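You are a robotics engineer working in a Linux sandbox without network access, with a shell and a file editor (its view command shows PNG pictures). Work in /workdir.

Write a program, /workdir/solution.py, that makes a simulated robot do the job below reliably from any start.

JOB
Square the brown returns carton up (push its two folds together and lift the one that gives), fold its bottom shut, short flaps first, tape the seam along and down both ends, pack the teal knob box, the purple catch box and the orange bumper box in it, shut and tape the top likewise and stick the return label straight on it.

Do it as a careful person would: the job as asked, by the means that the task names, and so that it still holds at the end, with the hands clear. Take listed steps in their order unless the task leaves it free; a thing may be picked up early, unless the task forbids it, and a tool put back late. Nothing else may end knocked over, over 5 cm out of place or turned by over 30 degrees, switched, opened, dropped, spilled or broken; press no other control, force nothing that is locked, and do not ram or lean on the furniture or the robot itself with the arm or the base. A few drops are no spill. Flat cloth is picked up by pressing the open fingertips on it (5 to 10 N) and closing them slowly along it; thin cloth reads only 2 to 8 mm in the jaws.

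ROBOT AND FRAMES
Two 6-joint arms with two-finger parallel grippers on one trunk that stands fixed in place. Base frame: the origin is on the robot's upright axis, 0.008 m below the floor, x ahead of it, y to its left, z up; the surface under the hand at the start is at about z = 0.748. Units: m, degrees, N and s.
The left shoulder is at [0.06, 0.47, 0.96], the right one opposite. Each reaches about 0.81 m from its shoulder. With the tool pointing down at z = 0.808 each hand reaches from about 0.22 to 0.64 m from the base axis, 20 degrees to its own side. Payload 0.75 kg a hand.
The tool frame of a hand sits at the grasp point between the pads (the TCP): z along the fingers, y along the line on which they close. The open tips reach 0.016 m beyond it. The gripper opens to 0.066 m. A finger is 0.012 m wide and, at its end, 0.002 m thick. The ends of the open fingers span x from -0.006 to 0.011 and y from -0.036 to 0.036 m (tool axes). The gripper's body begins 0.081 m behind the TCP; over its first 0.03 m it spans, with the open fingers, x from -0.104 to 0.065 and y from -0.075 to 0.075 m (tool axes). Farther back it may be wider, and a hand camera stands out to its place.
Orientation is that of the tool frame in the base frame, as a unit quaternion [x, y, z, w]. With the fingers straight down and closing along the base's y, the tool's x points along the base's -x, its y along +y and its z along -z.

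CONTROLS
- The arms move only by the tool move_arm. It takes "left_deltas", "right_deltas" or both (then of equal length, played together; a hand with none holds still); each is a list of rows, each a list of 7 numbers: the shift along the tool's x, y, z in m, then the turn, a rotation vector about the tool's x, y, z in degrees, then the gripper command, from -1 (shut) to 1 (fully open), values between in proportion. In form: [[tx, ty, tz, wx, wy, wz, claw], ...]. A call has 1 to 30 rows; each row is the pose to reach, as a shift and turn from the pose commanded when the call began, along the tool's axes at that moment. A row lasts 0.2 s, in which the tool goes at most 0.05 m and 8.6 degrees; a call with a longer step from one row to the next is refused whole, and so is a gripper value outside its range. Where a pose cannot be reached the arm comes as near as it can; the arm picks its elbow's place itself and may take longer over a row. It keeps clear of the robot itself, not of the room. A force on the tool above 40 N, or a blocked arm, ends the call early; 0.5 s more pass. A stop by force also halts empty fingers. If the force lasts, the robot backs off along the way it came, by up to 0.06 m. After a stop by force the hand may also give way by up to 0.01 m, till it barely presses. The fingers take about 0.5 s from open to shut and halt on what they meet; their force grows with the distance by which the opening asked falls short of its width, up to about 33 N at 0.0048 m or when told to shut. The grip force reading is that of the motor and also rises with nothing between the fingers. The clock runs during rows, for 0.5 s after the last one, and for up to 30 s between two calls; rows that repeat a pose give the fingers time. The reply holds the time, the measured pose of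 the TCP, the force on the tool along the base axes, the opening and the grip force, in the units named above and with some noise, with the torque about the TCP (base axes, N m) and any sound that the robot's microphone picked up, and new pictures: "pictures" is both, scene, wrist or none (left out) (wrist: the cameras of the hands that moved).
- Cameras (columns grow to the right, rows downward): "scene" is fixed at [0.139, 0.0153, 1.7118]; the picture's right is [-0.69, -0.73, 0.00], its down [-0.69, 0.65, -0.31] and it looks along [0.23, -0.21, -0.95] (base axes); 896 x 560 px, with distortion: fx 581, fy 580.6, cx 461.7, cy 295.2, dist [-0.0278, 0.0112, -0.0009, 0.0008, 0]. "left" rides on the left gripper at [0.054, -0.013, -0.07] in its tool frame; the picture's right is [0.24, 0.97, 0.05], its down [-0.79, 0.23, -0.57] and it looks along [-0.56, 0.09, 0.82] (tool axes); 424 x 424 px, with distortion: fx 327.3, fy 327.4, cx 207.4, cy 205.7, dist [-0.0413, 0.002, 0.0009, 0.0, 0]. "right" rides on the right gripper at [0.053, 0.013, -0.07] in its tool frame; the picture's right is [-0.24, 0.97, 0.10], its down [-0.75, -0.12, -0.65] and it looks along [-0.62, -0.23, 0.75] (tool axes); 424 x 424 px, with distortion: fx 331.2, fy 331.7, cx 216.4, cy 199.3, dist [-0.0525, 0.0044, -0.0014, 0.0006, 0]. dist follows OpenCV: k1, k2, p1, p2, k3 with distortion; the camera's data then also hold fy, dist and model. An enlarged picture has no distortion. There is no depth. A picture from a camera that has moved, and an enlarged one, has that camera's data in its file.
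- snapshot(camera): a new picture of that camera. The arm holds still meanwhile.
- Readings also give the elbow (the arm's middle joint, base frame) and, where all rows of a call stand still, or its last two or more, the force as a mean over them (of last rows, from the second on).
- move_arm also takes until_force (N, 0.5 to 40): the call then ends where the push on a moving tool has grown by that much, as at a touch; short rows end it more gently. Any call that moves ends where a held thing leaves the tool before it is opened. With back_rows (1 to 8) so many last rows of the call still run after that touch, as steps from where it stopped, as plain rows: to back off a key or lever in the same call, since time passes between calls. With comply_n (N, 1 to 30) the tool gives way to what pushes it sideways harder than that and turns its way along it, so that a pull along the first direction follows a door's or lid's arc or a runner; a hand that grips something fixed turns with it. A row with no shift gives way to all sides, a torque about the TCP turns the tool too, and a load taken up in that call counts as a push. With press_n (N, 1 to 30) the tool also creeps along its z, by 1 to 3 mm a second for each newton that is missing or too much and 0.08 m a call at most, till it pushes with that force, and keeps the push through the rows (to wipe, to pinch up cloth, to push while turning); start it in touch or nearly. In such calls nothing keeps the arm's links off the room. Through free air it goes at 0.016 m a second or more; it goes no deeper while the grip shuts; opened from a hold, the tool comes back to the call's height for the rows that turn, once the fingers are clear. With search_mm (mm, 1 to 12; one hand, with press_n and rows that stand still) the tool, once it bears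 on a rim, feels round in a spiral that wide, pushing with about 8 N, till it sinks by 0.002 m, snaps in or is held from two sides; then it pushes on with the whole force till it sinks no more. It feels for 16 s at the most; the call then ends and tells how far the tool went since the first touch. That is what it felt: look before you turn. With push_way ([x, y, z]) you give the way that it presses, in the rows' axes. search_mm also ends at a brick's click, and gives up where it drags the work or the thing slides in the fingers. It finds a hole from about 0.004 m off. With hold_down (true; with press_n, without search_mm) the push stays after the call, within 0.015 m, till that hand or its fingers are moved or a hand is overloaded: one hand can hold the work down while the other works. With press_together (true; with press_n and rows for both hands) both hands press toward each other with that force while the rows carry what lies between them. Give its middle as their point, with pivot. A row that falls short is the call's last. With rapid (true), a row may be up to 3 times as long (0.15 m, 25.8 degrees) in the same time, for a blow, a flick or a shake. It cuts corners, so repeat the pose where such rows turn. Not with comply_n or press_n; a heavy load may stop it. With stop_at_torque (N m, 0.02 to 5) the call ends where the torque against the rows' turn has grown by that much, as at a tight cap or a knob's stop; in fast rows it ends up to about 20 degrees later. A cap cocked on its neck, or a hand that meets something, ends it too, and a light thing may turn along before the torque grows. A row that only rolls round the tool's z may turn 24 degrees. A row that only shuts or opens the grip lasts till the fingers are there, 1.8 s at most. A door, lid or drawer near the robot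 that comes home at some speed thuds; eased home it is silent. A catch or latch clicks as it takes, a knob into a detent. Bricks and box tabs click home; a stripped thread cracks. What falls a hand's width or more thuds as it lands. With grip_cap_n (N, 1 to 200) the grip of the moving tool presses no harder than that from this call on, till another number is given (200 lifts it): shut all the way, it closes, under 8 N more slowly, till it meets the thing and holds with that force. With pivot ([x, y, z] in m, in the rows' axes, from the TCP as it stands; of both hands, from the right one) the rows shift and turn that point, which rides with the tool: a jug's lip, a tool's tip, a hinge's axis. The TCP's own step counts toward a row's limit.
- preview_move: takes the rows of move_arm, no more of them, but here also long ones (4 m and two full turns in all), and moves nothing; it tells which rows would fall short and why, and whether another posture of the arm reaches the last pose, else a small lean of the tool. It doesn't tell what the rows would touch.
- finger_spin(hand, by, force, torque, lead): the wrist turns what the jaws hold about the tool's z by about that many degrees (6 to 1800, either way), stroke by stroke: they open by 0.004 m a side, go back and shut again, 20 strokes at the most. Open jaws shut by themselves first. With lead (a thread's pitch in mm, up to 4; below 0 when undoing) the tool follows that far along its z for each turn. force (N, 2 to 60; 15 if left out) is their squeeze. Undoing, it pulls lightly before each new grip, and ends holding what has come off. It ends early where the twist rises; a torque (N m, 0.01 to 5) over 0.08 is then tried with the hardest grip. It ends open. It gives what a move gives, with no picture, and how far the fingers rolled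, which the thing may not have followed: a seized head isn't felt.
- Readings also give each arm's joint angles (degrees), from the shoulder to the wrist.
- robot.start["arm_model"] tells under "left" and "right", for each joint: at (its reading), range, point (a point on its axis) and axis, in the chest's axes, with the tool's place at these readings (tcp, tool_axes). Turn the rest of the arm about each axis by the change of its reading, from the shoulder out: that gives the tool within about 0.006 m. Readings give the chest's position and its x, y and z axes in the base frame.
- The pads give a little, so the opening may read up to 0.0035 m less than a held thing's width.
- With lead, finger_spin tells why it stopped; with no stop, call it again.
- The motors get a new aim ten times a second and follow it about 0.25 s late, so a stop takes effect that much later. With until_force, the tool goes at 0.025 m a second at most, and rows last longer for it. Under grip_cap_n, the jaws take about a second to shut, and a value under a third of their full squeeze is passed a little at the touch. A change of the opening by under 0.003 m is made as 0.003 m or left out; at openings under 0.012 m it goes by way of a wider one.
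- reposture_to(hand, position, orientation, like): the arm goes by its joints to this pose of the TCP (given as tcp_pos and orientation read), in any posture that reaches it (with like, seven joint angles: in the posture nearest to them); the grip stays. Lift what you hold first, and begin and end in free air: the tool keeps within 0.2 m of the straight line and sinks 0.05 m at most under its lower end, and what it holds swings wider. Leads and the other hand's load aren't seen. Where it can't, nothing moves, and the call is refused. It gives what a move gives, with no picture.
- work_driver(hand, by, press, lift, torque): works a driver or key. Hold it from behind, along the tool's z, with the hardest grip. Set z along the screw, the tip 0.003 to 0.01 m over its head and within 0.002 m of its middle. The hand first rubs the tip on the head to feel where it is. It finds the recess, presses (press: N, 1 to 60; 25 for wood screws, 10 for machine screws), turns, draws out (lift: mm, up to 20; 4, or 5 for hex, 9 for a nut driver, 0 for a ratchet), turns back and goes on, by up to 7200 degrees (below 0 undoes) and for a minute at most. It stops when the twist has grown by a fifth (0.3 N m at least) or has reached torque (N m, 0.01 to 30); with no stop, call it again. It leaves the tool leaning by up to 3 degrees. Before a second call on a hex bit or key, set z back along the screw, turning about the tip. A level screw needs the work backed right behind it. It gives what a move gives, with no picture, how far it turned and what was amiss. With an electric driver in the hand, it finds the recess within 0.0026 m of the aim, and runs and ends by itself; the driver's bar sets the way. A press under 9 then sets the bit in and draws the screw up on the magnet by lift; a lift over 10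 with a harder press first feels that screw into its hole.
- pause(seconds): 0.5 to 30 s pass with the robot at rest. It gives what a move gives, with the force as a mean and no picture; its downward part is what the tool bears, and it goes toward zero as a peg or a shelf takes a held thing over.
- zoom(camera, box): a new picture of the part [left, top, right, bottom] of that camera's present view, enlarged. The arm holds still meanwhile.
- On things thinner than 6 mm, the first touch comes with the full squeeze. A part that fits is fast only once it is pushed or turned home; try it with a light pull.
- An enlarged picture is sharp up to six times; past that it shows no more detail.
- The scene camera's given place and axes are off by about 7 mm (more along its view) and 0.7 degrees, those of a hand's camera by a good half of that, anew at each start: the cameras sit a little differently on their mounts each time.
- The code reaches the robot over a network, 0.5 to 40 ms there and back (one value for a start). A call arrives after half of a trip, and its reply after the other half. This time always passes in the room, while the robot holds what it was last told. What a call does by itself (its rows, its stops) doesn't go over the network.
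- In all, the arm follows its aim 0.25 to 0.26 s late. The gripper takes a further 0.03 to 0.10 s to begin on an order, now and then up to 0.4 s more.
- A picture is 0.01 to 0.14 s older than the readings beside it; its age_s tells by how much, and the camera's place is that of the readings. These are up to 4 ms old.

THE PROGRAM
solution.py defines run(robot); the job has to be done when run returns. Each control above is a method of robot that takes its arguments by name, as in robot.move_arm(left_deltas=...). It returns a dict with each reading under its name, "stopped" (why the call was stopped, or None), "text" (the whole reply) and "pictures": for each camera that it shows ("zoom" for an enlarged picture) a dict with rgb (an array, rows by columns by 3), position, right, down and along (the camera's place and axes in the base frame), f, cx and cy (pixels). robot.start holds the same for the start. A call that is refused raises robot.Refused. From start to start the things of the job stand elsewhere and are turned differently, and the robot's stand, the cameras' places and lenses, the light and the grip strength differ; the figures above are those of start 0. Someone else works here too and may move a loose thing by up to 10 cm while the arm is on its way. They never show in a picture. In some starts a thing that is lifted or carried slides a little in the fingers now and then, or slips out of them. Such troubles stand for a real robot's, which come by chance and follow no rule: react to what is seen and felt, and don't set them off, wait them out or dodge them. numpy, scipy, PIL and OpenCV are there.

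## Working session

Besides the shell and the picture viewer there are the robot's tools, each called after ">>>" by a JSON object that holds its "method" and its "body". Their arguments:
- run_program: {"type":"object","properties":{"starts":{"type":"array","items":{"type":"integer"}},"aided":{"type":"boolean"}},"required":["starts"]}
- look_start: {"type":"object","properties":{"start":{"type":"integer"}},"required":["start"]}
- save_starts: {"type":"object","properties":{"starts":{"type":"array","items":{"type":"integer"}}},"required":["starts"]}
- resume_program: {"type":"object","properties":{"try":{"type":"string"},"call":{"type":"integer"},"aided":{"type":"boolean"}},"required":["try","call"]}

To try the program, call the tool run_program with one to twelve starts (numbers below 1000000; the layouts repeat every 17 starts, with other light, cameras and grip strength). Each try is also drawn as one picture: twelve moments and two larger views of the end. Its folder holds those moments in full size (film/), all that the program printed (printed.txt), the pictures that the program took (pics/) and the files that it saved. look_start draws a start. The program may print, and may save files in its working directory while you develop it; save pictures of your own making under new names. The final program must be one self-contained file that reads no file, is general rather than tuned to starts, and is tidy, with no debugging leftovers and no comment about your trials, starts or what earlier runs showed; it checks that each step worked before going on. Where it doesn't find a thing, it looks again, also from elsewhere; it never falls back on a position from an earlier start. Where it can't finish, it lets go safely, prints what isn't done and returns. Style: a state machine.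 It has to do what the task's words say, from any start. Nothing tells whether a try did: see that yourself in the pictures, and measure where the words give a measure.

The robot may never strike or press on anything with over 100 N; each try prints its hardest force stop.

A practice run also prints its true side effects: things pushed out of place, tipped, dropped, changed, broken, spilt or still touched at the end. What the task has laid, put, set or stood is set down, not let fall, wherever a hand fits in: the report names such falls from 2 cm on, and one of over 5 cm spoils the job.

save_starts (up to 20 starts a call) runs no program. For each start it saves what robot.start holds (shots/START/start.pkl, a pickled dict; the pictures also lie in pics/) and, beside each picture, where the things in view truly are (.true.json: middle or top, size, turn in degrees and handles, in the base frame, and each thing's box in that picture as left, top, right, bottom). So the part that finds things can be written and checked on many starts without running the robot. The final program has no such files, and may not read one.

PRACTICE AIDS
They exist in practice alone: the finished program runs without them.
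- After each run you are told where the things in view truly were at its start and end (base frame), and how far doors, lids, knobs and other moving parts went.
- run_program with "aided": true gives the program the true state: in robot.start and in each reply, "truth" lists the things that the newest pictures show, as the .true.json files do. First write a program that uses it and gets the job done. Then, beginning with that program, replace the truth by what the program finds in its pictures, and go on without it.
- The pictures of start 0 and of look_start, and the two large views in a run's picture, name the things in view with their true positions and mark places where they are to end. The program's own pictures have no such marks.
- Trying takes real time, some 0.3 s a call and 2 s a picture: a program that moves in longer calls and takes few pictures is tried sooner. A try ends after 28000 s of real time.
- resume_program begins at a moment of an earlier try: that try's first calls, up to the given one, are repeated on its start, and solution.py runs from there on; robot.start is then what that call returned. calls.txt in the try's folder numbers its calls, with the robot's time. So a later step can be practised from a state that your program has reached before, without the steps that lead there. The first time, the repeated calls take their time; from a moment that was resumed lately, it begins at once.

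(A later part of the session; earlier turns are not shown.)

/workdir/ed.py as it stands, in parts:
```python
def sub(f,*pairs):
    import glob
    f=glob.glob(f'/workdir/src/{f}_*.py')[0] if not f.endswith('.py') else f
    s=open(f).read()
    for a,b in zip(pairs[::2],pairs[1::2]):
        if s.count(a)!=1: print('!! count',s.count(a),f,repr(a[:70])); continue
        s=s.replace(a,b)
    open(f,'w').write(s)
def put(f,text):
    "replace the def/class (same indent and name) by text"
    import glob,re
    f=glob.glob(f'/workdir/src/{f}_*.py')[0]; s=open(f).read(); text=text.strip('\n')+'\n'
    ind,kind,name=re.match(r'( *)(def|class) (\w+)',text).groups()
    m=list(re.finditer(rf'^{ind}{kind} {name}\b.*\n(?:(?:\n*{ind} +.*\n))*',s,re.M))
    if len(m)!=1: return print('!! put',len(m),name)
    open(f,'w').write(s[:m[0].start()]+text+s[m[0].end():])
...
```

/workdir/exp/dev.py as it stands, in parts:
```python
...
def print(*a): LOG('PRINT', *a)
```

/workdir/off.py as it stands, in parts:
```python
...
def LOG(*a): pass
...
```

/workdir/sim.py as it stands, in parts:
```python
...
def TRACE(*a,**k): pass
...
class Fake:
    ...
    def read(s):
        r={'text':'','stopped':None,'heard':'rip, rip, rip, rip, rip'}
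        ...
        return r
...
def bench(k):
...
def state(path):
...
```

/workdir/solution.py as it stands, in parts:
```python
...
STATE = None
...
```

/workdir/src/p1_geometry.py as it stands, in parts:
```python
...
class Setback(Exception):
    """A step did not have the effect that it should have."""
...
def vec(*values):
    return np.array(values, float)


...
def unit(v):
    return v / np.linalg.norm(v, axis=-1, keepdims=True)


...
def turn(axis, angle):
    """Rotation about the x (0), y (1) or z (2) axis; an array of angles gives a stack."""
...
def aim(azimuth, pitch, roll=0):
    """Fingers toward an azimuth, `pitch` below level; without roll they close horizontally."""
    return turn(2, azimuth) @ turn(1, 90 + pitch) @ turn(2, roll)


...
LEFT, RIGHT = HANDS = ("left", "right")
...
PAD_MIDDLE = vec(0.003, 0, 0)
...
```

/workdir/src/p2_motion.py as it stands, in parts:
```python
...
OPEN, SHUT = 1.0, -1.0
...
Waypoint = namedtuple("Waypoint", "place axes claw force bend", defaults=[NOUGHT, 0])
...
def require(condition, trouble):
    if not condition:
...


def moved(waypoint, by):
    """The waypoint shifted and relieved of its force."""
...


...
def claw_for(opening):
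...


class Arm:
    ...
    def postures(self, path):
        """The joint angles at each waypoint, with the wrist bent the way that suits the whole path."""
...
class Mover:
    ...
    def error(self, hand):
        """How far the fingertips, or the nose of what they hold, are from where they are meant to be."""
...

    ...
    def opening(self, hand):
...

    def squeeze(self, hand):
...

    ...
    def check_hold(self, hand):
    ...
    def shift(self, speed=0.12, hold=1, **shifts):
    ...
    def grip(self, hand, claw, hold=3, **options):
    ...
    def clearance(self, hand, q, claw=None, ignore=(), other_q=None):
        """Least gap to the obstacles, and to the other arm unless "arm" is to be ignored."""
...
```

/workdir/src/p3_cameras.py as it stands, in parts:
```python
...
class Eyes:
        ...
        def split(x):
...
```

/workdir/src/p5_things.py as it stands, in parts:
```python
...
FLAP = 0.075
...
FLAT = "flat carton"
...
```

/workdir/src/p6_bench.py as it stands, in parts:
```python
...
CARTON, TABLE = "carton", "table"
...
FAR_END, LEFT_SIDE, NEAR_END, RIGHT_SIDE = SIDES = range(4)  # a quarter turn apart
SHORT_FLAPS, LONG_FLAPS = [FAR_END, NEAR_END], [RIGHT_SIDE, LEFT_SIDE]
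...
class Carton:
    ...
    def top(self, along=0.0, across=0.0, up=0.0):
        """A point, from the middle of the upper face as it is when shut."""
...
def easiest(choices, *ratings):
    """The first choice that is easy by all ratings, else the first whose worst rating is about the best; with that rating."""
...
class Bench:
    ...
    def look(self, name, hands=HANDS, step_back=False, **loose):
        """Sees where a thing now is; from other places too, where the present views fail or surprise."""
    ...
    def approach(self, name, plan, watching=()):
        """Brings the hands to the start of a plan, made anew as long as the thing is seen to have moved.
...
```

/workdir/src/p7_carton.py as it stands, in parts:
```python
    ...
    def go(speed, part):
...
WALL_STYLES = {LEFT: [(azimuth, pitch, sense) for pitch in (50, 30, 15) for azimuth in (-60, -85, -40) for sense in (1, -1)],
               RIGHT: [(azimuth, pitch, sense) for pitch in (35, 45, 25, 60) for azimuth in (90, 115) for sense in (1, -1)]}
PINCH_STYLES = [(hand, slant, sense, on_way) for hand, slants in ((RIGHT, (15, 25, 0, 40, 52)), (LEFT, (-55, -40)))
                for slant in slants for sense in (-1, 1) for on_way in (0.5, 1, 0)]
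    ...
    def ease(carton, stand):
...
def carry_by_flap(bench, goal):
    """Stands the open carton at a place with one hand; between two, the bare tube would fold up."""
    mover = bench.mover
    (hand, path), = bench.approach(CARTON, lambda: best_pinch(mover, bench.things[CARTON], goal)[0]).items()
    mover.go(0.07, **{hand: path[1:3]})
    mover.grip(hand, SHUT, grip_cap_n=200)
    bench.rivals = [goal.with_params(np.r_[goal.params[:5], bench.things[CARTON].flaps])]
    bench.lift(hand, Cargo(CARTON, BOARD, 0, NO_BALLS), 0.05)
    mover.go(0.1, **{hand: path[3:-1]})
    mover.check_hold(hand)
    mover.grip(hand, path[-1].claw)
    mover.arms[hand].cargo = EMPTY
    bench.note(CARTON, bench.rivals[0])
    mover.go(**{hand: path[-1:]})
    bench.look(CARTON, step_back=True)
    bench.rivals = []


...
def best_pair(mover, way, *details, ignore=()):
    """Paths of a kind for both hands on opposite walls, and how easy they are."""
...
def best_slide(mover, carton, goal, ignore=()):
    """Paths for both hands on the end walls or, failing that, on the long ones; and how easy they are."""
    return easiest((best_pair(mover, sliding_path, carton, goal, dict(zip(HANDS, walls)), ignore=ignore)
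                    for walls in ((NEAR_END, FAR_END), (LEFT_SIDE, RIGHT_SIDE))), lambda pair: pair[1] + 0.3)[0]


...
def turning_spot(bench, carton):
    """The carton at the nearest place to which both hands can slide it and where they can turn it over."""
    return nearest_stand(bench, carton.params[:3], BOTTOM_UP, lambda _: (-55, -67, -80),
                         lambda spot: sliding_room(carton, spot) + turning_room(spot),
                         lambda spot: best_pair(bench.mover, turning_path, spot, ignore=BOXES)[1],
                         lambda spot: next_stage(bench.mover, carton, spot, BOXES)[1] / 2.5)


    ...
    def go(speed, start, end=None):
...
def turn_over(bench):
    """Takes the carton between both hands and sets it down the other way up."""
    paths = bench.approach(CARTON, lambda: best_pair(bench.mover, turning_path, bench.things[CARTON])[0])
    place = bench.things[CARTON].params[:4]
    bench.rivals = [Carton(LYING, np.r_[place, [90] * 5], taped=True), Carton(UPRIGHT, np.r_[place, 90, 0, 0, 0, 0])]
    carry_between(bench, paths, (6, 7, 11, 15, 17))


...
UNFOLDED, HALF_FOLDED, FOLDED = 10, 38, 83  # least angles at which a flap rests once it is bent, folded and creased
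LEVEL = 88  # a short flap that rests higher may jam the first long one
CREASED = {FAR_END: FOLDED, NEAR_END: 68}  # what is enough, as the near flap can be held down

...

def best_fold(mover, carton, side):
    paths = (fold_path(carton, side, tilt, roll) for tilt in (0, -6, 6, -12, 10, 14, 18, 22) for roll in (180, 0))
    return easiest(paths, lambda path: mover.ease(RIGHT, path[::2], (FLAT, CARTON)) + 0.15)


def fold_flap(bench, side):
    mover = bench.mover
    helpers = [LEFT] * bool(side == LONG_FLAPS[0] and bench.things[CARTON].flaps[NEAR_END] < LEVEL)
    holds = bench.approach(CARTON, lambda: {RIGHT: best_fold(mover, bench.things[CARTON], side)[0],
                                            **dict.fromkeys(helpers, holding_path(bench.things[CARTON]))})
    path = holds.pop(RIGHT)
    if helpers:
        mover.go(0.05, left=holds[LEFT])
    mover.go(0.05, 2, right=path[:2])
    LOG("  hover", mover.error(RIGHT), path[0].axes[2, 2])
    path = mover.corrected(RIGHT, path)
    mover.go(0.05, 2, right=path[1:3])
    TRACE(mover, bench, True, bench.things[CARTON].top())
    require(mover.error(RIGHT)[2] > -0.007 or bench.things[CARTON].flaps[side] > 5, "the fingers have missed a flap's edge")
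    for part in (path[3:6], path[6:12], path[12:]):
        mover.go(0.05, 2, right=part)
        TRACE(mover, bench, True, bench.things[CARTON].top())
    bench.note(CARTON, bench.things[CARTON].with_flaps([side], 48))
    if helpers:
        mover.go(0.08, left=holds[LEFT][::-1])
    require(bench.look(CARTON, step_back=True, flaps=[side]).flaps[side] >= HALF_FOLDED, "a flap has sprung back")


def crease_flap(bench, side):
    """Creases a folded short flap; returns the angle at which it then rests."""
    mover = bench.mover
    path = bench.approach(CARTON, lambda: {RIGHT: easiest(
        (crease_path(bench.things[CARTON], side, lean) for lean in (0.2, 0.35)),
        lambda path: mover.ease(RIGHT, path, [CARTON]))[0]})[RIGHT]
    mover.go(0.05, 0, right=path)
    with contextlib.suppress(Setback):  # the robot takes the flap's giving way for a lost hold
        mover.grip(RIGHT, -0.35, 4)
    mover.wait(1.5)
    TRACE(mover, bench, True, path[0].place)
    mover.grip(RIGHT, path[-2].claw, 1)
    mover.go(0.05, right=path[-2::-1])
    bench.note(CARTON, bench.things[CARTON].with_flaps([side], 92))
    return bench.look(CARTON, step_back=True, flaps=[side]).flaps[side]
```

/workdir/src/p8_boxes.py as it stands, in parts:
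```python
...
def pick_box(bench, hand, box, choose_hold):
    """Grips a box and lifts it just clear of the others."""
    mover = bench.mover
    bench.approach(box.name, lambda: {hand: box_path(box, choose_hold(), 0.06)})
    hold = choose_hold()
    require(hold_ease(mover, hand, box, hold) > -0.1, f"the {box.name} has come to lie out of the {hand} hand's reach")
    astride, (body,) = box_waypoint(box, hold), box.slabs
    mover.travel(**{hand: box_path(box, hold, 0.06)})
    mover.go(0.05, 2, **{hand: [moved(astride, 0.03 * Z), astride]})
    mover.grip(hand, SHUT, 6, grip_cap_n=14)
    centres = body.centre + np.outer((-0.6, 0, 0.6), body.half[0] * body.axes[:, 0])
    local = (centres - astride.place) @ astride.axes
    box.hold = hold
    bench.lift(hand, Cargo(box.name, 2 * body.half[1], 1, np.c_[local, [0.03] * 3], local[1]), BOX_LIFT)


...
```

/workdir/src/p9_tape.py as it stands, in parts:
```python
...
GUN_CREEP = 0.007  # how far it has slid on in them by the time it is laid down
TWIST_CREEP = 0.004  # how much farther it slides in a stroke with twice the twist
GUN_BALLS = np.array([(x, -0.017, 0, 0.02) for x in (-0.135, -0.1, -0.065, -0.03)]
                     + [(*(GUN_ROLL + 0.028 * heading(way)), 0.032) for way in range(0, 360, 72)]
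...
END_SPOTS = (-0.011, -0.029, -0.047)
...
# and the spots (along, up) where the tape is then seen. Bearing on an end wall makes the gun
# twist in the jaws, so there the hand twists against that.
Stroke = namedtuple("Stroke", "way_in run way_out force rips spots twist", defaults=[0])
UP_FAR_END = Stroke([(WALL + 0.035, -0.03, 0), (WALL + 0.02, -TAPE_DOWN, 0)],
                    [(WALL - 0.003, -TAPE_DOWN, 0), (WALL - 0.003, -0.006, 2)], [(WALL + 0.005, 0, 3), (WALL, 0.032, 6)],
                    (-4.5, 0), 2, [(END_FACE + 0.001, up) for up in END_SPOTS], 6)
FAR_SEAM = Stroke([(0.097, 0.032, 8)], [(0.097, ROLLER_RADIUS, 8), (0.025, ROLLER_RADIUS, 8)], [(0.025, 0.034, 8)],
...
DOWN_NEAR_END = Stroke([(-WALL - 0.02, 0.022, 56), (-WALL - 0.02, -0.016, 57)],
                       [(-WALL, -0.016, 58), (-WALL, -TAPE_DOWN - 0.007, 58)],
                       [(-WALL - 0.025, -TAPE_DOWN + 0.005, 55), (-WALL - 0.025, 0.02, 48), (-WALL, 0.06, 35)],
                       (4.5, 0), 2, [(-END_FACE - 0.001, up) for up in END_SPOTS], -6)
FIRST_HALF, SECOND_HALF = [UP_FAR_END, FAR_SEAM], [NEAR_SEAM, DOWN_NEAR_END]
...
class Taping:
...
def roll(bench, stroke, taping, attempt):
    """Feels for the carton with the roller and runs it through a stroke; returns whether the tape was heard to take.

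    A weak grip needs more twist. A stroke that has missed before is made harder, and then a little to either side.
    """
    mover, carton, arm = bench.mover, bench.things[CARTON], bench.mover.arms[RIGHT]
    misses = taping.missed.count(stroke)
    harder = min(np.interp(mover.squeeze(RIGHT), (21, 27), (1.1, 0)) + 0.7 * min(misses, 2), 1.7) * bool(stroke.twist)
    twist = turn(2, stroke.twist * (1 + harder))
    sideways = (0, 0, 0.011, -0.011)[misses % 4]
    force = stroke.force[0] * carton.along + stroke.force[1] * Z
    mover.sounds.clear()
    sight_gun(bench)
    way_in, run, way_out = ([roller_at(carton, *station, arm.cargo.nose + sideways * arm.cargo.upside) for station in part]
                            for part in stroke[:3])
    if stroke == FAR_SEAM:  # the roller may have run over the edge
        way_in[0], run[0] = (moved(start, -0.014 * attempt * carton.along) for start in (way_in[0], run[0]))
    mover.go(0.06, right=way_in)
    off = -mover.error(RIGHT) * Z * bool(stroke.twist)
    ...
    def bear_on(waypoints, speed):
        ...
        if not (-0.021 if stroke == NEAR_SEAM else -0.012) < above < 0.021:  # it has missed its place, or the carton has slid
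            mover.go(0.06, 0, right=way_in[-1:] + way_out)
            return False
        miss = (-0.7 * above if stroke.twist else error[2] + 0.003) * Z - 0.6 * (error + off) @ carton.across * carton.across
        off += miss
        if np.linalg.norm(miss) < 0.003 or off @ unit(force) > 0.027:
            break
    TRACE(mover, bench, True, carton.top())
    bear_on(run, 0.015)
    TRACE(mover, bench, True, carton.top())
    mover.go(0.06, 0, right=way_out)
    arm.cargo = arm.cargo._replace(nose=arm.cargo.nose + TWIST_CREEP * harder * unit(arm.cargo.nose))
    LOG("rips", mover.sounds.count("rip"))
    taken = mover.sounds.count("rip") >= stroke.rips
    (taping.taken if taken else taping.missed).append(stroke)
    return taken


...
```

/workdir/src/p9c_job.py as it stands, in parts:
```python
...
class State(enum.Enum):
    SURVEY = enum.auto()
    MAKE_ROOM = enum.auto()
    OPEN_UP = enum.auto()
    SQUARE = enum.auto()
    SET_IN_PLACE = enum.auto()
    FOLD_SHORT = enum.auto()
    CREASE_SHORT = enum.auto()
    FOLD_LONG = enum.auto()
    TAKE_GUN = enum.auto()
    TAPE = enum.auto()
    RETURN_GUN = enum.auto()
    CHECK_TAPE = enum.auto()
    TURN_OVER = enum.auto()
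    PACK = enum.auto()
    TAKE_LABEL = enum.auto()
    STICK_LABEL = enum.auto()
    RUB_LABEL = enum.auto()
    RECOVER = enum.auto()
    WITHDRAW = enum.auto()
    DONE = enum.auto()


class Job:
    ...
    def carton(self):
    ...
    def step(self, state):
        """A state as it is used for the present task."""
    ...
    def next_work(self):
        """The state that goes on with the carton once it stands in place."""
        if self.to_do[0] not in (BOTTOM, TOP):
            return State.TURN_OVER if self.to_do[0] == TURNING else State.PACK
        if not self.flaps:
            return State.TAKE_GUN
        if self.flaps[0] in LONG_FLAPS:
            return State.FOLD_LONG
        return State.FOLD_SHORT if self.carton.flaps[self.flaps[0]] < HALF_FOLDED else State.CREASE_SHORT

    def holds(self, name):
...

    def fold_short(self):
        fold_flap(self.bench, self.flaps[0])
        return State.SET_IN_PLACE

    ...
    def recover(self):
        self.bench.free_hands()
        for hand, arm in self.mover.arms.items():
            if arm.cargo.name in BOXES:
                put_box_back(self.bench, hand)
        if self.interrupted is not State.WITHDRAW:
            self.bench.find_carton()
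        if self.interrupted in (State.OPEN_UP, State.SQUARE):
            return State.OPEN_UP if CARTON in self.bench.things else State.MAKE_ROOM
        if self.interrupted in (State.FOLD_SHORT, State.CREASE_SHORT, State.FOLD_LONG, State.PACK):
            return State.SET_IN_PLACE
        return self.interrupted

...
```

```bash
cd /workdir && cat > _e.py <<'E'
from ed import *
sub('p9','TWIST_CREEP = 0.004  # how much farther it slides in a stroke with twice the twist\n','FIRM_TWIST, MOST_TWIST = 6, 16.5\nTWIST_CREEP, TWIST_DRIFT = 0.00065, 0.00055  # per degree of twist: how far the hanging gun slides on and its roller goes aside\n',
'''twist in the jaws, so there the hand twists against that.
''','''twist in the jaws, so there the hand twists against that, by so many degrees with a weak grip.
''',
'for up in END_SPOTS], 6)','for up in END_SPOTS], 12.5)','for up in END_SPOTS], -6)','for up in END_SPOTS], MOST_TWIST)',
'''    A weak grip needs more twist. A stroke that has missed before is made harder, and then a little to either side.
''','''    A stroke that has missed before is made with more twist, and then a little to either side.
''',
'''    harder = min(np.interp(mover.squeeze(RIGHT), (21, 27), (1.1, 0)) + 0.7 * min(misses, 2), 1.7) * bool(stroke.twist)
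    twist = turn(2, stroke.twist * (1 + harder))
    sideways = (0, 0, 0.011, -0.011)[misses % 4]
''','''    angle = min(np.interp(mover.squeeze(RIGHT), (21, 27), (stroke.twist, FIRM_TWIST)) + 4 * misses, MOST_TWIST) * bool(stroke.twist)
    twist = turn(2, -np.sign(stroke.force[0]) * angle)
    sideways = TWIST_DRIFT * angle + (0, 0, 0.008, -0.008)[misses % 4]
''',
'''    bear_on(run, 0.015)
    TRACE(mover, bench, True, carton.top())
    mover.go(0.06, 0, right=way_out)
    arm.cargo = arm.cargo._replace(nose=arm.cargo.nose + TWIST_CREEP * harder * unit(arm.cargo.nose))
    LOG("rips", mover.sounds.count("rip"))
    taken = mover.sounds.count("rip") >= stroke.rips
''','''    bear_on(run, 0.015)
    TRACE(mover, bench, True, carton.top())
    onto_top = stroke == DOWN_NEAR_END and (mover.error(RIGHT) - error) @ carton.along > 0.0035
    mover.go(0.06, 0, right=way_out)
    if stroke == UP_FAR_END:
        arm.cargo = arm.cargo._replace(nose=arm.cargo.nose + TWIST_CREEP * (angle - FIRM_TWIST) * unit(arm.cargo.nose))
    LOG("rips", mover.sounds.count("rip"), onto_top)
    taken = mover.sounds.count("rip") >= stroke.rips and not onto_top
''')
sub('p8','''    mover.go(0.05, 2, **{hand: [moved(astride, 0.03 * Z), astride]})
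''','''    mover.go(0.05, 2, **{hand: [moved(astride, 0.03 * Z), astride]})
    LOG("  astride", mover.error(hand))
    require(mover.error(hand)[2] < 0.01, f"the fingers have come down on the {box.name}")
''','''    mover.check_hold(hand)
    mover.grip(hand, claw_for(mover.opening(hand) + 0.006), 3, grip_cap_n=200)
''','''    if mover.error(hand)[2] > 0.006:
        mover.shift(0.04, **{hand: -0.6 * mover.error(hand) * Z})
    mover.check_hold(hand)
    mover.grip(hand, claw_for(mover.opening(hand) + 0.006), 3, grip_cap_n=200)
''')
sub('p7','''def best_fold(mover, carton, side):''','''def spreading_path(hand, style, carton):
    """The shut fingertips go down inside the long flap on their own side and bend it outward."""
    side = LEFT_SIDE if hand == LEFT else RIGHT_SIDE
    hinge, axes = carton.hinge(side)
    fingers = turn(2, carton.yaw) @ aim(*style)
    inside, bent = (Waypoint(hinge + axes @ turn(1, -angle) @ vec(-gap, 0, FLAP - 0.014) - fingers @ PAD_MIDDLE, fingers, SHUT,
                             force * axes[:, 0]) for angle, gap, force in ((carton.flaps[side], 0.014, 0), (-17, 0.005, 3.5)))
    return [moved(inside, 0.05 * Z), inside, bent]


def best_fold(mover, carton, side):''',
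'''    for part in (path[3:6], path[6:12], path[12:]):
        mover.go(0.05, 2, right=part)
        TRACE(mover, bench, True, bench.things[CARTON].top())
''','''    mover.go(0.05, 2, right=path[3:6])
    TRACE(mover, bench, True, bench.things[CARTON].top())
    if side in SHORT_FLAPS and mover.error(RIGHT) @ bench.things[CARTON].hinge(side)[1][:, 0] > 0.014:
        mover.go(0.05, right=path[4::-1])
        raise Setback("a short flap is caught")
    mover.go(0.05, 2, right=path[6:12])
    TRACE(mover, bench, True, bench.things[CARTON].top())
    mover.go(0.05, 2, right=path[12:])
    TRACE(mover, bench, True, bench.things[CARTON].top())
''','''def crease_flap(bench, side):''','''def spread_flaps(bench):
    """Bends the long flaps out of the short ones' way; both at once, so that the carton stays where it is."""
    paths = bench.approach(CARTON, lambda: best_pair(bench.mover, spreading_path, SPREADING_STYLES, bench.things[CARTON])[0])
    bench.mover.go(0.05, 8, **paths)
    TRACE(bench.mover, bench, True, bench.things[CARTON].top())
    bench.mover.go(0.05, **{hand: path[::-1] for hand, path in paths.items()})
    bench.look(CARTON, step_back=True, flaps=LONG_FLAPS)


def crease_flap(bench, side):''',
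'''CREASED = {FAR_END''','''SPREADING_STYLES = {LEFT: [(azimuth, pitch) for pitch in (45, 35) for azimuth in (0, -12, -24)],
                    RIGHT: [(-90, pitch) for pitch in (100, 110, 90)] + [(0, pitch) for pitch in (90, 75)]}
CREASED = {FAR_END''',
'''PINCH_STYLES = [(hand''','''TURNING_STYLES = {LEFT: [None], RIGHT: WALL_STYLES[RIGHT]}
PINCH_STYLES = [(hand''',
'best_pair(mover, sliding_path, carton,','best_pair(mover, sliding_path, WALL_STYLES, carton,',
'best_pair(bench.mover, turning_path, spot,','best_pair(bench.mover, turning_path, TURNING_STYLES, spot,',
'best_pair(bench.mover, turning_path, bench.things','best_pair(bench.mover, turning_path, TURNING_STYLES, bench.things')
put('p7','''def best_pair(mover, way, styles, *details, ignore=()):
    """Paths of a kind for both hands on opposite sides of the carton, and how easy they are."""
    paths, eases = {}, {}
    for hand in HANDS:
        paths[hand], eases[hand] = easiest((way(hand, style, *details) for style in styles[hand]),
                                           lambda path: mover.ease(hand, path, (FLAT, CARTON, *ignore)))
    return paths, min(eases.values())
''')
sub('p9c','''    FOLD_SHORT = enum.auto()
''','''    SPREAD_LONG = enum.auto()
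    FOLD_SHORT = enum.auto()
''','''        return State.FOLD_SHORT if self.carton.flaps[self.flaps[0]] < HALF_FOLDED else State.CREASE_SHORT
''','''        if self.carton.flaps[self.flaps[0]] >= HALF_FOLDED:
            return State.CREASE_SHORT
        caught = self.setbacks[self.step(State.FOLD_SHORT)] > self.visits[self.step(State.SPREAD_LONG)]
        return State.SPREAD_LONG if caught and max(self.carton.flaps[LONG_FLAPS]) > 0.5 else State.FOLD_SHORT
''','''    def fold_short(self):''','''    def spread_long(self):
        spread_flaps(self.bench)
        return State.SET_IN_PLACE

    def fold_short(self):''','(State.FOLD_SHORT, State.CREASE_SHORT, State.FOLD_LONG, State.PACK)','(State.SPREAD_LONG, State.FOLD_SHORT, State.CREASE_SHORT, State.FOLD_LONG, State.PACK)')
E
./B DONE; head -12 off.py; cat > exp/t_spread.py <<'E'
exec(open('/workdir/sim.py').read())
import re
r0=bench(0)
seen=set()
for d in sorted(glob.glob('runs/09[2-4]_*'))[::-1]:
    k=int(d.split('start')[1])%17
    if k in seen: continue
    seen.add(k); done=set()
    for n in re.findall(r'\[(\d+) \d+\] ==== STATE FOLD_SHORT',open(d+'/log.txt').read()):
        j=state(f'{d}/state_{int(n):03d}.pkl'); c=j.carton; m=j.mover
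        if c.posture in done: continue
        done.add(c.posture)
        P,e=best_pair(m,spreading_path,SPREADING_STYLES,c)
        Q={h:m.arms[h].postures(P[h]) for h in HANDS}
        for h in HANDS: m.arms[h].claw=SHUT
        g=m.clearance(LEFT,Q[LEFT],ignore=m.obstacles,other_q=Q[RIGHT])
        st=[[round(m.ease(h,spreading_path(h,s,c),(FLAT,CARTON)),1) for s in SPREADING_STYLES[h]] for h in HANDS]
        print(k,c.posture,c.params[:3].round(2),round(e,2),(g*1000).round(),np.array(st[0]),np.array(st[1]))
E
python3 - < exp/t_spread.py
```

```text
built
import glob,pickle,types,os,sys,time
for _f in sorted(glob.glob('/workdir/src/p[0-9]*.py')): exec(compile(open(_f).read(),_f,'exec'))
np.set_printoptions(precision=3,suppress=True,linewidth=200)
def LOG(*a): pass
def load(path):
    D,extra=pickle.load(open(path,'rb')); V=[]
    for d in D:
        v=View.__new__(View); v.__dict__.update(d); v.rgb=cv2.imdecode(d['rgb'],1); v.fields={}; V.append(v)
    T={}
    for v in V: T.update(v.truth)
    return V,T,extra
def fake(V):
7 0 [  0.42  -0.18 -41.23] -0.78 [59. 59. 96.] [-4.  -4.  -4.  -1.4 -0.8 -1. ] [0.9 1.  0.8 1.  1. ]
7 180 [  0.42  -0.17 -41.02] 0.75 [ 71.  71. 110.] [-1.1 -0.6 -0.7  0.5  0.7  0.8] [1.  1.  0.9 1.  1. ]
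5 0 [  0.35  -0.17 -35.44] 0.71 [54. 54. 89.] [-0.7  0.   0.2  0.8  0.9  0.8] [0.7 1.  0.5 1.  1. ]
5 180 [  0.37  -0.16 -36.69] 0.79 [59. 59. 97.] [0.5 0.9 1.  1.  0.7 0.6] [0.8 1.  0.5 1.  1. ]
4 0 [  0.34  -0.16 -31.76] 0.61 [54. 54. 94.] [-0.1  0.6  0.9  1.   1.   0.8] [0.6 1.  0.4 1.  1. ]
4 180 [  0.38  -0.15 -35.15] 0.71 [40. 40. 79.] [0.7 1.  1.  1.  0.7 0.6] [0.7 1.  0.4 1.  1. ]
16 0 [  0.39  -0.17 -29.59] 0.64 [61. 61. 99.] [-4.  -1.  -0.6 -0.2  0.6  0.8] [1 1 1 1 1]
16 180 [  0.38  -0.17 -36.56] 0.72 [ 73.  73. 113.] [0.1 0.6 0.7 1.  0.7 0.6] [0.9 1.  0.5 1.  1. ]
9 0 [  0.34  -0.16 -33.62] 0.61 [44. 44. 80.] [-0.5  0.2  0.5  0.9  1.   0.8] [0.6 0.9 0.4 1.  1. ]
9 180 [  0.36  -0.17 -35.75] 0.88 [59. 59. 97.] [0.4 0.9 1.  1.  0.8 0.6] [1.  1.  0.7 1.  1. ]
6 0 [  0.32  -0.18 -33.72] 0.69 [ 63.  63. 100.] [-1.  -0.1  0.3  0.5  1.   0.8] [0.7 1.  0.5 1.  1. ]
6 180 [  0.39  -0.17 -38.26] 0.93 [53. 53. 89.] [-0.   0.4  0.4  0.9  0.7  0.7] [1.  1.  0.8 1.  1. ]
13 0 [  0.44  -0.17 -41.62] -0.98 [60. 60. 99.] [-4.  -4.  -4.  -1.5 -1.  -1.3] [0.8 1.  0.6 1.  1. ]
13 180 [  0.44  -0.15 -41.01] 0.78 [51. 51. 91.] [-0.3 -0.1 -0.2  0.8  0.7  0.8] [0.8 1.  0.6 1.  1. ]
12 0 [  0.36  -0.17 -34.8 ] 0.63 [54. 54. 89.] [-0.9 -0.2  0.1  0.6  0.9  0.8] [0.8 1.  0.5 1.  1. ]
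12 180 [  0.35  -0.18 -36.62] 0.63 [ 69.  69. 112.] [-0.   0.5  0.7  1.   0.8  0.6] [0.6 1.  0.4 1.  1. ]
8 0 [  0.34  -0.17 -32.42] 0.72 [ 61.  61. 100.] [-0.7  0.1  0.4  0.7  1.   0.8] [0.4 0.7 0.1 1.  1. ]
11 0 [  0.34  -0.16 -33.35] 0.62 [ 82.  82. 128.] [-0.2  0.4  0.7  1.   0.9  0.8] [0.3 0.6 0.1 1.  1. ]
11 180 [  0.37  -0.17 -34.8 ] 0.69 [56. 56. 95.] [0.2 0.8 1.  1.  0.8 0.6] [0.7 1.  0.4 1.  1. ]
10 0 [  0.44  -0.19 -42.63] -2.93 [ 77.  77. 118.] [-4.  -4.  -4.  -4.  -2.9 -4. ] [0.6 0.9 0.4 1.  1. ]
10 180 [  0.43  -0.17 -41.5 ] 0.66 [ 74.  74. 113.] [-1.5 -1.  -1.2  0.4  0.7  0.5] [0.7 1.  0.5 1.  1. ]
3 0 [  0.34  -0.16 -32.95] 0.89 [45. 45. 80.] [-0.5  0.3  0.5  0.9  0.9  0.8] [1 1 1 1 1]
3 180 [  0.38  -0.18 -36.55] 0.99 [55. 55. 89.] [-0.   0.5  0.6  1.   0.7  0.7] [1 1 1 1 1]
2 0 [  0.36  -0.17 -23.64] 0.91 [62. 62. 99.] [-2.4 -0.5  0.1 -0.1  0.9  0.9] [1 1 1 1 1]
2 180 [  0.37  -0.17 -35.91] 0.78 [58. 58. 97.] [0.3 0.8 0.9 1.  0.7 0.6] [1.  1.  0.8 1.  1. ]
1 0 [  0.39  -0.17 -37.63] 0.47 [ 79.  79. 119.] [-4.  -1.9 -1.6 -0.1  0.4  0.5] [0.7 1.  0.5 1.  1. ]
1 180 [  0.39  -0.17 -38.35] 0.81 [58. 58. 93.] [0.1 0.5 0.6 0.9 0.7 0.7] [0.8 1.  0.5 1.  1. ]
0 0 [  0.36  -0.2  -38.43] 0.19 [ 83.  83. 125.] [-4.  -4.  -3.  -0.7  0.   0.2] [0.8 1.  0.6 1.  1. ]
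0 180 [  0.37  -0.2  -38.02] 0.8 [ 76.  76. 110.] [-1.2 -0.4 -0.3  0.4  0.8  0.7] [1.  1.  0.8 1.  1. ]
15 0 [  0.36  -0.17 -34.97] 0.94 [ 64.  64. 102.] [-0.4  0.2  0.4  0.9  0.9  0.8] [0.6 0.9 0.4 1.  1. ]
15 180 [  0.38  -0.17 -37.5 ] 0.66 [ 67.  67. 112.] [0.1 0.6 0.7 0.9 0.7 0.7] [0.7 1.  0.4 1.  1. ]
14 0 [  0.34  -0.16 -33.59] 0.96 [38. 38. 70.] [-1.1 -0.2  0.1  0.5  1.   0.8] [0.2 0.5 0.  1.  1. ]
14 180 [  0.36  -0.17 -36.65] 0.88 [ 71.  71. 113.] [0.4 0.9 1.  1.  0.7 0.6] [0.5 0.9 0.2 1.  1. ]
```

```bash
cd /workdir && cat > _e.py <<'E'
from ed import *
put('p7','''def spreading_path(hand, style, carton):
    """The shut fingertips go down inside the long flap on their own side and bend it outward."""
    side = LEFT_SIDE if hand == LEFT else RIGHT_SIDE
    hinge, axes = carton.hinge(side)
    fingers = turn(2, carton.yaw) @ aim(*style)
    foot = hinge - 0.05 * carton.along - fingers @ PAD_MIDDLE
    inside, bent = (Waypoint(foot + axes @ turn(1, -angle) @ vec(-gap, 0, FLAP - 0.014), fingers, SHUT, force * axes[:, 0])
                    for angle, gap, force in ((carton.flaps[side], 0.014, 0), (-17, 0.005, 3.5)))
    return [moved(inside, 0.05 * Z), inside, bent]
''')
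sub('p7','''[(azimuth, pitch) for pitch in (45, 35) for azimuth in (0, -12, -24)],
                    RIGHT: [(-90, pitch) for pitch in (100, 110, 90)] + [(0, pitch) for pitch in (90, 75)]}''','''[(azimuth, pitch) for pitch in (45, 35, 30) for azimuth in (0, -12)], RIGHT: [(-90, 100), (-90, 110)]}''')
E
./B DONE; python3 - < exp/t_spread.py | cut -c1-62 | paste - -
```

```text
built
7 0 [  0.42  -0.18 -41.23] 0.0 [54. 54. 93.] [-0.4 -0.1  1.   	7 180 [  0.42  -0.17 -41.02] 0.33 [52. 52. 95.] [1.  0.9 0.8 0
5 0 [  0.35  -0.17 -35.44] -0.36 [53. 53. 93.] [1.  1.  1.  0.	5 180 [  0.37  -0.16 -36.69] -0.22 [54. 54. 94.] [1.  0.9 1.  
4 0 [  0.34  -0.16 -31.76] -0.4 [49. 49. 91.] [1.  1.  1.  0.9	4 180 [  0.38  -0.15 -35.15] -0.17 [51. 51. 94.] [1.  0.9 1.  
16 0 [  0.39  -0.17 -29.59] 0.84 [46. 46. 87.] [0.3 0.9 1.  0.	16 180 [  0.38  -0.17 -36.56] -0.1 [56. 56. 93.] [1.  0.9 1.  
9 0 [  0.34  -0.16 -33.62] -0.56 [29. 29. 69.] [1.  1.  1.  0.	9 180 [  0.36  -0.17 -35.75] -0.05 [54. 54. 94.] [1.  0.9 1.  
6 0 [  0.32  -0.18 -33.72] -0.61 [31. 31. 70.] [0.8 1.  1.  1.	6 180 [  0.39  -0.17 -38.26] 0.08 [52. 52. 93.] [1.  0.9 0.9 0
13 0 [  0.44  -0.17 -41.62] -0.07 [55. 55. 95.] [-0.5 -0.2  1.	13 180 [  0.44  -0.15 -41.01] -0.04 [52. 52. 95.] [1.  0.9 0.7
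12 0 [  0.36  -0.17 -34.8 ] -0.25 [53. 53. 93.] [1.  1.  1.  0	12 180 [  0.35  -0.18 -36.62] -0.51 [51. 51. 92.] [1.  0.9 1. 
8 0 [  0.34  -0.17 -32.42] -0.68 [47. 47. 90.] [1.  1.  1.  1.	11 0 [  0.34  -0.16 -33.35] -0.79 [50. 50. 92.] [1.  1.  1.  0
11 180 [  0.37  -0.17 -34.8 ] -0.28 [51. 51. 92.] [1.  0.9 1. 	10 0 [  0.44  -0.19 -42.63] -0.28 [ 77.  77. 118.] [-1.5 -1.  
10 180 [  0.43  -0.17 -41.5 ] -0.06 [57. 57. 97.] [1.  1.  0.8	3 0 [  0.34  -0.16 -32.95] 0.26 [41. 41. 86.] [1.  1.  1.  0.9
3 180 [  0.38  -0.18 -36.55] 0.78 [53. 53. 93.] [1.  0.9 1.  0	2 0 [  0.36  -0.17 -23.64] 0.99 [47. 47. 87.] [0.2 1.  1.  1. 
2 180 [  0.37  -0.17 -35.91] 0.06 [53. 53. 94.] [1.  0.9 1.  0	1 0 [  0.39  -0.17 -37.63] -0.22 [ 62.  62. 105.] [0.4 0.8 1. 
1 180 [  0.39  -0.17 -38.35] -0.12 [59. 59. 97.] [1.  0.9 0.9 	0 0 [  0.36  -0.2  -38.43] -0.31 [ 66.  66. 102.] [-0.2  0.4  
0 180 [  0.37  -0.2  -38.02] 0.14 [56. 56. 95.] [1.  1.  1.  0	15 0 [  0.36  -0.17 -34.97] -0.45 [50. 50. 92.] [1.  1.  1.  0
15 180 [  0.38  -0.17 -37.5 ] -0.29 [50. 50. 92.] [1.  0.9 0.9	14 0 [  0.34  -0.16 -33.59] -0.98 [19. 19. 61.] [0.9 1.  1.  0
14 180 [  0.36  -0.17 -36.65] -0.62 [54. 54. 95.] [1.  0.9 1. 	
```

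```bash
cd /workdir && cat > _e.py <<'E'
from ed import *
sub('p7',''' RIGHT: [(-90, 100), (-90, 110)]}''','''
                    RIGHT: [(90, 80), (90, 70), (90, 90), (-90, 100)]}''')
E
./B DONE; python3 - < exp/t_spread.py | sed 's/\[ *0\.[0-9]* *-0[^]]*\]//; s/\] \[[^]]*\] \[/] [/' | paste - -
```

```text
built
7 0  0.98 [-7. -7. 40.] [ 1.   1.   1.  -0.1]	7 180  1 [-15. -15.  39.] [1.  1.  1.  0.1]
5 0  1 [-13. -13.  39.] [ 1.   1.   1.  -0.4]	5 180  1 [-13. -13.  39.] [ 1.   1.   1.  -0.4]
4 0  1 [-15. -15.  38.] [ 1.   1.   1.  -0.5]	4 180  1 [-15. -15.  39.] [ 1.   1.   1.  -0.4]
16 0  0.92 [-12. -12.  41.] [1.  1.  1.  0.8]	16 180  1 [-8. -8. 39.] [ 1.   1.   1.  -0.3]
9 0  1 [-19. -19.  36.] [ 1.   1.   1.  -0.6]	9 180  1 [-11. -11.  39.] [ 1.   1.   1.  -0.2]
6 0  0.83 [-18. -18.  36.] [ 1.   1.   1.  -0.6]	6 180  1 [-13. -13.  39.] [ 1.   1.   1.  -0.1]
13 0  0.96 [-6. -6. 42.] [ 1.   1.   1.  -0.2]	13 180  0.98 [-14. -14.  40.] [ 1.   1.   1.  -0.2]
12 0  0.97 [-12. -12.  39.] [ 1.   1.   1.  -0.4]	12 180  1 [-13. -13.  38.] [ 1.   1.   1.  -0.6]
8 0  1 [-16. -16.  37.] [ 1.   1.   1.  -0.8]	11 0  1 [-14. -14.  38.] [ 1.   1.   1.  -0.9]
11 180  1 [-13. -13.  38.] [ 1.   1.   1.  -0.5]	10 0  0.73 [ 6.  6. 54.] [ 1.   1.   1.  -0.4]
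10 180  1 [-10. -10.  41.] [ 1.   1.   1.  -0.3]	3 0  1 [-19. -19.  36.] [1.  1.  1.  0.2]
3 180  1 [-12. -12.  39.] [1.  1.  1.  0.6]	2 0  0.99 [-12. -12.  41.] [1 1 1 1]
2 180  1 [-13. -13.  39.] [ 1.   1.   1.  -0.1]	1 0  0.81 [-11. -11.  41.] [ 1.   1.   1.  -0.3]
1 180  1 [-8. -8. 41.] [ 1.   1.   1.  -0.3]	0 0  1 [ 4.  4. 47.] [ 1.   1.   1.  -0.4]
0 180  0.97 [-10. -10.  40.] [ 1.   1.   1.  -0.1]	15 0  1 [-14. -14.  38.] [ 1.   1.   1.  -0.5]
15 180  1 [-15. -15.  38.] [ 1.   1.   1.  -0.4]	14 0  0.85 [-20. -20.  33.] [ 1.  1.  1. -1.]
14 180  1 [-12. -12.  40.] [ 1.   1.   1.  -0.7]	
```

```bash
cd /workdir && cat > exp/t_spread.py <<'E'
exec(open('/workdir/sim.py').read())
import re
r0=bench(0)
seen=set(); S=[(90,65),(90,58),(45,70),(0,90),(0,75),(-45,90),(-45,100),(-90,90)]; R=[]
for d in sorted(glob.glob('runs/09[2-4]_*'))[::-1]:
    k=int(d.split('start')[1])%17
    if k in seen: continue
    seen.add(k); done=set()
    for n in re.findall(r'\[(\d+) \d+\] ==== STATE FOLD_SHORT',open(d+'/log.txt').read()):
        j=state(f'{d}/state_{int(n):03d}.pkl'); c=j.carton; m=j.mover
        if c.posture in done: continue
        done.add(c.posture); row=[]
        for h in HANDS: m.arms[h].claw=SHUT
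        for s in S:
            P,e=best_pair(m,spreading_path,{LEFT:SPREADING_STYLES[LEFT],RIGHT:[s]},c)
            Q={h:m.arms[h].postures(P[h]) for h in HANDS}
            row.append((e,1000*m.clearance(LEFT,Q[LEFT],ignore=m.obstacles,other_q=Q[RIGHT]).min()))
        R.append(row)
R=np.array(R)
for i,s in enumerate(S): print(s,np.percentile(R[:,i,0],(0,20,50)).round(2),np.percentile(R[:,i,1],(0,20,50)).round())
E
python3 - < exp/t_spread.py
```

```text
(90, 65) [0.73 0.97 1.  ] [19. 22. 24.]
(90, 58) [0.73 0.87 0.92] [40. 42. 44.]
(45, 70) [0.73 0.97 1.  ] [ 6.  9. 11.]
(0, 90) [0.73 0.97 1.  ] [ 7. 28. 31.]
(0, 75) [0.73 0.97 1.  ] [-14.   4.   8.]
(-45, 90) [0.73 0.97 1.  ] [-4.  9. 12.]
(-45, 100) [0.73 0.97 1.  ] [14. 28. 31.]
(-90, 90) [-0.99 -0.61 -0.44] [ 8. 27. 30.]
```

```bash
cd /workdir && cat > _e.py <<'E'
from ed import *
sub('p7','''
                    RIGHT: [(90, 80), (90, 70), (90, 90), (-90, 100)]}''',''' RIGHT: [(90, 62), (0, 90)]}''','((carton.flaps[side], 0.014, 0), (-17, 0.005, 3.5))','((carton.flaps[side], 0.019, 0), (-17, 0.006, 3.5))')
E
./B TAKE_GUN runs/094_start415/state_557.pkl
```

```text
built
```

>>> {"method": "resume_program", "body": {"try": "094_start415", "call": 557, "aided": true}}

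```text
start 415: the program ran to its end; ended at 1251 s after 158 calls; force stops 0; side effects: none; picture: runs/095_start415/film.png
truly, at the start (base frame, m): brown returns carton middle [0.413, -0.122, 0.738], turned -74.0 degrees; teal knob box middle [0.402, 0.063, 0.754], turned 118.0 degrees; brown returns carton inside top [0.371, -0.135, 0.815], turned -74.0 degrees; purple catch box middle [0.505, 0.095, 0.753], turned -105.0 degrees; orange bumper box middle [0.451, 0.188, 0.751], turned -95.0 degrees; return label middle [0.665, 0.141, 0.812], turned -98.0 degrees; brown returns carton left bottom flap middle [0.322, -0.113, 0.745], turned to 0.0 degrees (shut 90.0, open 0.0); brown returns carton front bottom flap middle [0.328, -0.148, 0.738], turned to 0.0 degrees (shut 90.0, open 0.0); brown returns carton left wall middle [0.403, -0.089, 0.745], turned to 2.0 degrees (shut 90.0, open 0.0); brown returns carton back bottom flap middle [0.371, -0.291, 0.747], turned to 0.0 degrees (shut 90.0, open 0.0); door panel middle [0.425, 0.292, 0.752], turned -2.0 degrees; brown returns carton back wall middle [0.456, -0.266, 0.747], turned to 178.0 degrees (shut 90.0, open 0.0); brown returns carton left top flap middle [0.485, -0.065, 0.745], turned to 0.0 degrees (shut 90.0, open 0.0); brown returns carton front top flap middle [0.499, -0.097, 0.738], turned to 0.0 degrees (shut 90.0, open 0.0); brown returns carton back top flap middle [0.541, -0.241, 0.747], turned to 0.0 degrees (shut 90.0, open 0.0); door panel middle [0.57, 0.275, 0.752], turned -16.0 degrees
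truly, at the end (base frame, m): brown returns carton middle [0.463, -0.1, 0.789], turned -42.0 degrees; teal knob box middle [0.451, -0.154, 0.761], turned 49.0 degrees; purple catch box middle [0.4, -0.126, 0.76], turned -132.0 degrees; orange bumper box middle [0.431, -0.138, 0.792], turned -131.0 degrees; return label middle [0.665, 0.141, 0.812], turned -98.0 degrees; brown returns carton back top flap middle [0.381, -0.196, 0.866], turned to 44.9 degrees (shut 90.0, open 0.0); brown returns carton right top flap middle [0.467, -0.208, 0.833], turned to 93.2 degrees (shut 90.0, open 0.0); brown returns carton front top flap middle [0.445, -0.12, 0.866], turned to 46.1 degrees (shut 90.0, open 0.0); brown returns carton back wall middle [0.363, -0.216, 0.789], turned to 91.3 degrees (shut 90.0, open 0.0); brown returns carton left top flap middle [0.359, -0.108, 0.837], turned to 87.7 degrees (shut 90.0, open 0.0); brown returns carton right wall middle [0.496, -0.233, 0.789], turned to 88.7 degrees (shut 90.0, open 0.0); door panel middle [0.425, 0.292, 0.752], turned -2.0 degrees; brown returns carton left wall middle [0.33, -0.083, 0.789], turned to 88.7 degrees (shut 90.0, open 0.0); brown returns carton back bottom flap middle [0.388, -0.188, 0.738], turned to 90.0 degrees (shut 90.0, open 0.0); brown returns carton right bottom flap middle [0.467, -0.208, 0.742], turned to 89.7 degrees (shut 90.0, open 0.0); red tape gun middle [0.489, -0.476, 0.765], turned 44.0 degrees
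truly, parts that move: brown returns carton left bottom flap turns from 90 (shut) to 0 (open) degrees: 0 at the start, -0.4 to 163.2 on the way, 89.7 at the end; brown returns carton front bottom flap turns from 90 (shut) to 0 (open) degrees: 0 at the start, -2.2 to 90.5 on the way, 90 at the end; brown returns carton left wall turns from 90 (shut) to 0 (open) degrees: 2 at the start, 2 to 135 on the way, 88.7 at the end; brown returns carton back bottom flap turns from 90 (shut) to 0 (open) degrees: 0 at the start, -7.6 to 90.4 on the way, 90 at the end; brown returns carton back wall turns from 90 (shut) to 0 (open) degrees: 178 at the start, 45 to 178 on the way, 91.3 at the end; brown returns carton left top flap turns from 90 (shut) to 0 (open) degrees: 0 at the start, -1.4 to 132.3 on the way, 87.7 at the end; brown returns carton front top flap turns from 90 (shut) to 0 (open) degrees: 0 at the start, -15 to 90.4 on the way, 46.1 at the end; brown returns carton back top flap turns from 90 (shut) to 0 (open) degrees: 0 at the start, -24.1 to 90.4 on the way, 44.9 at the end
```

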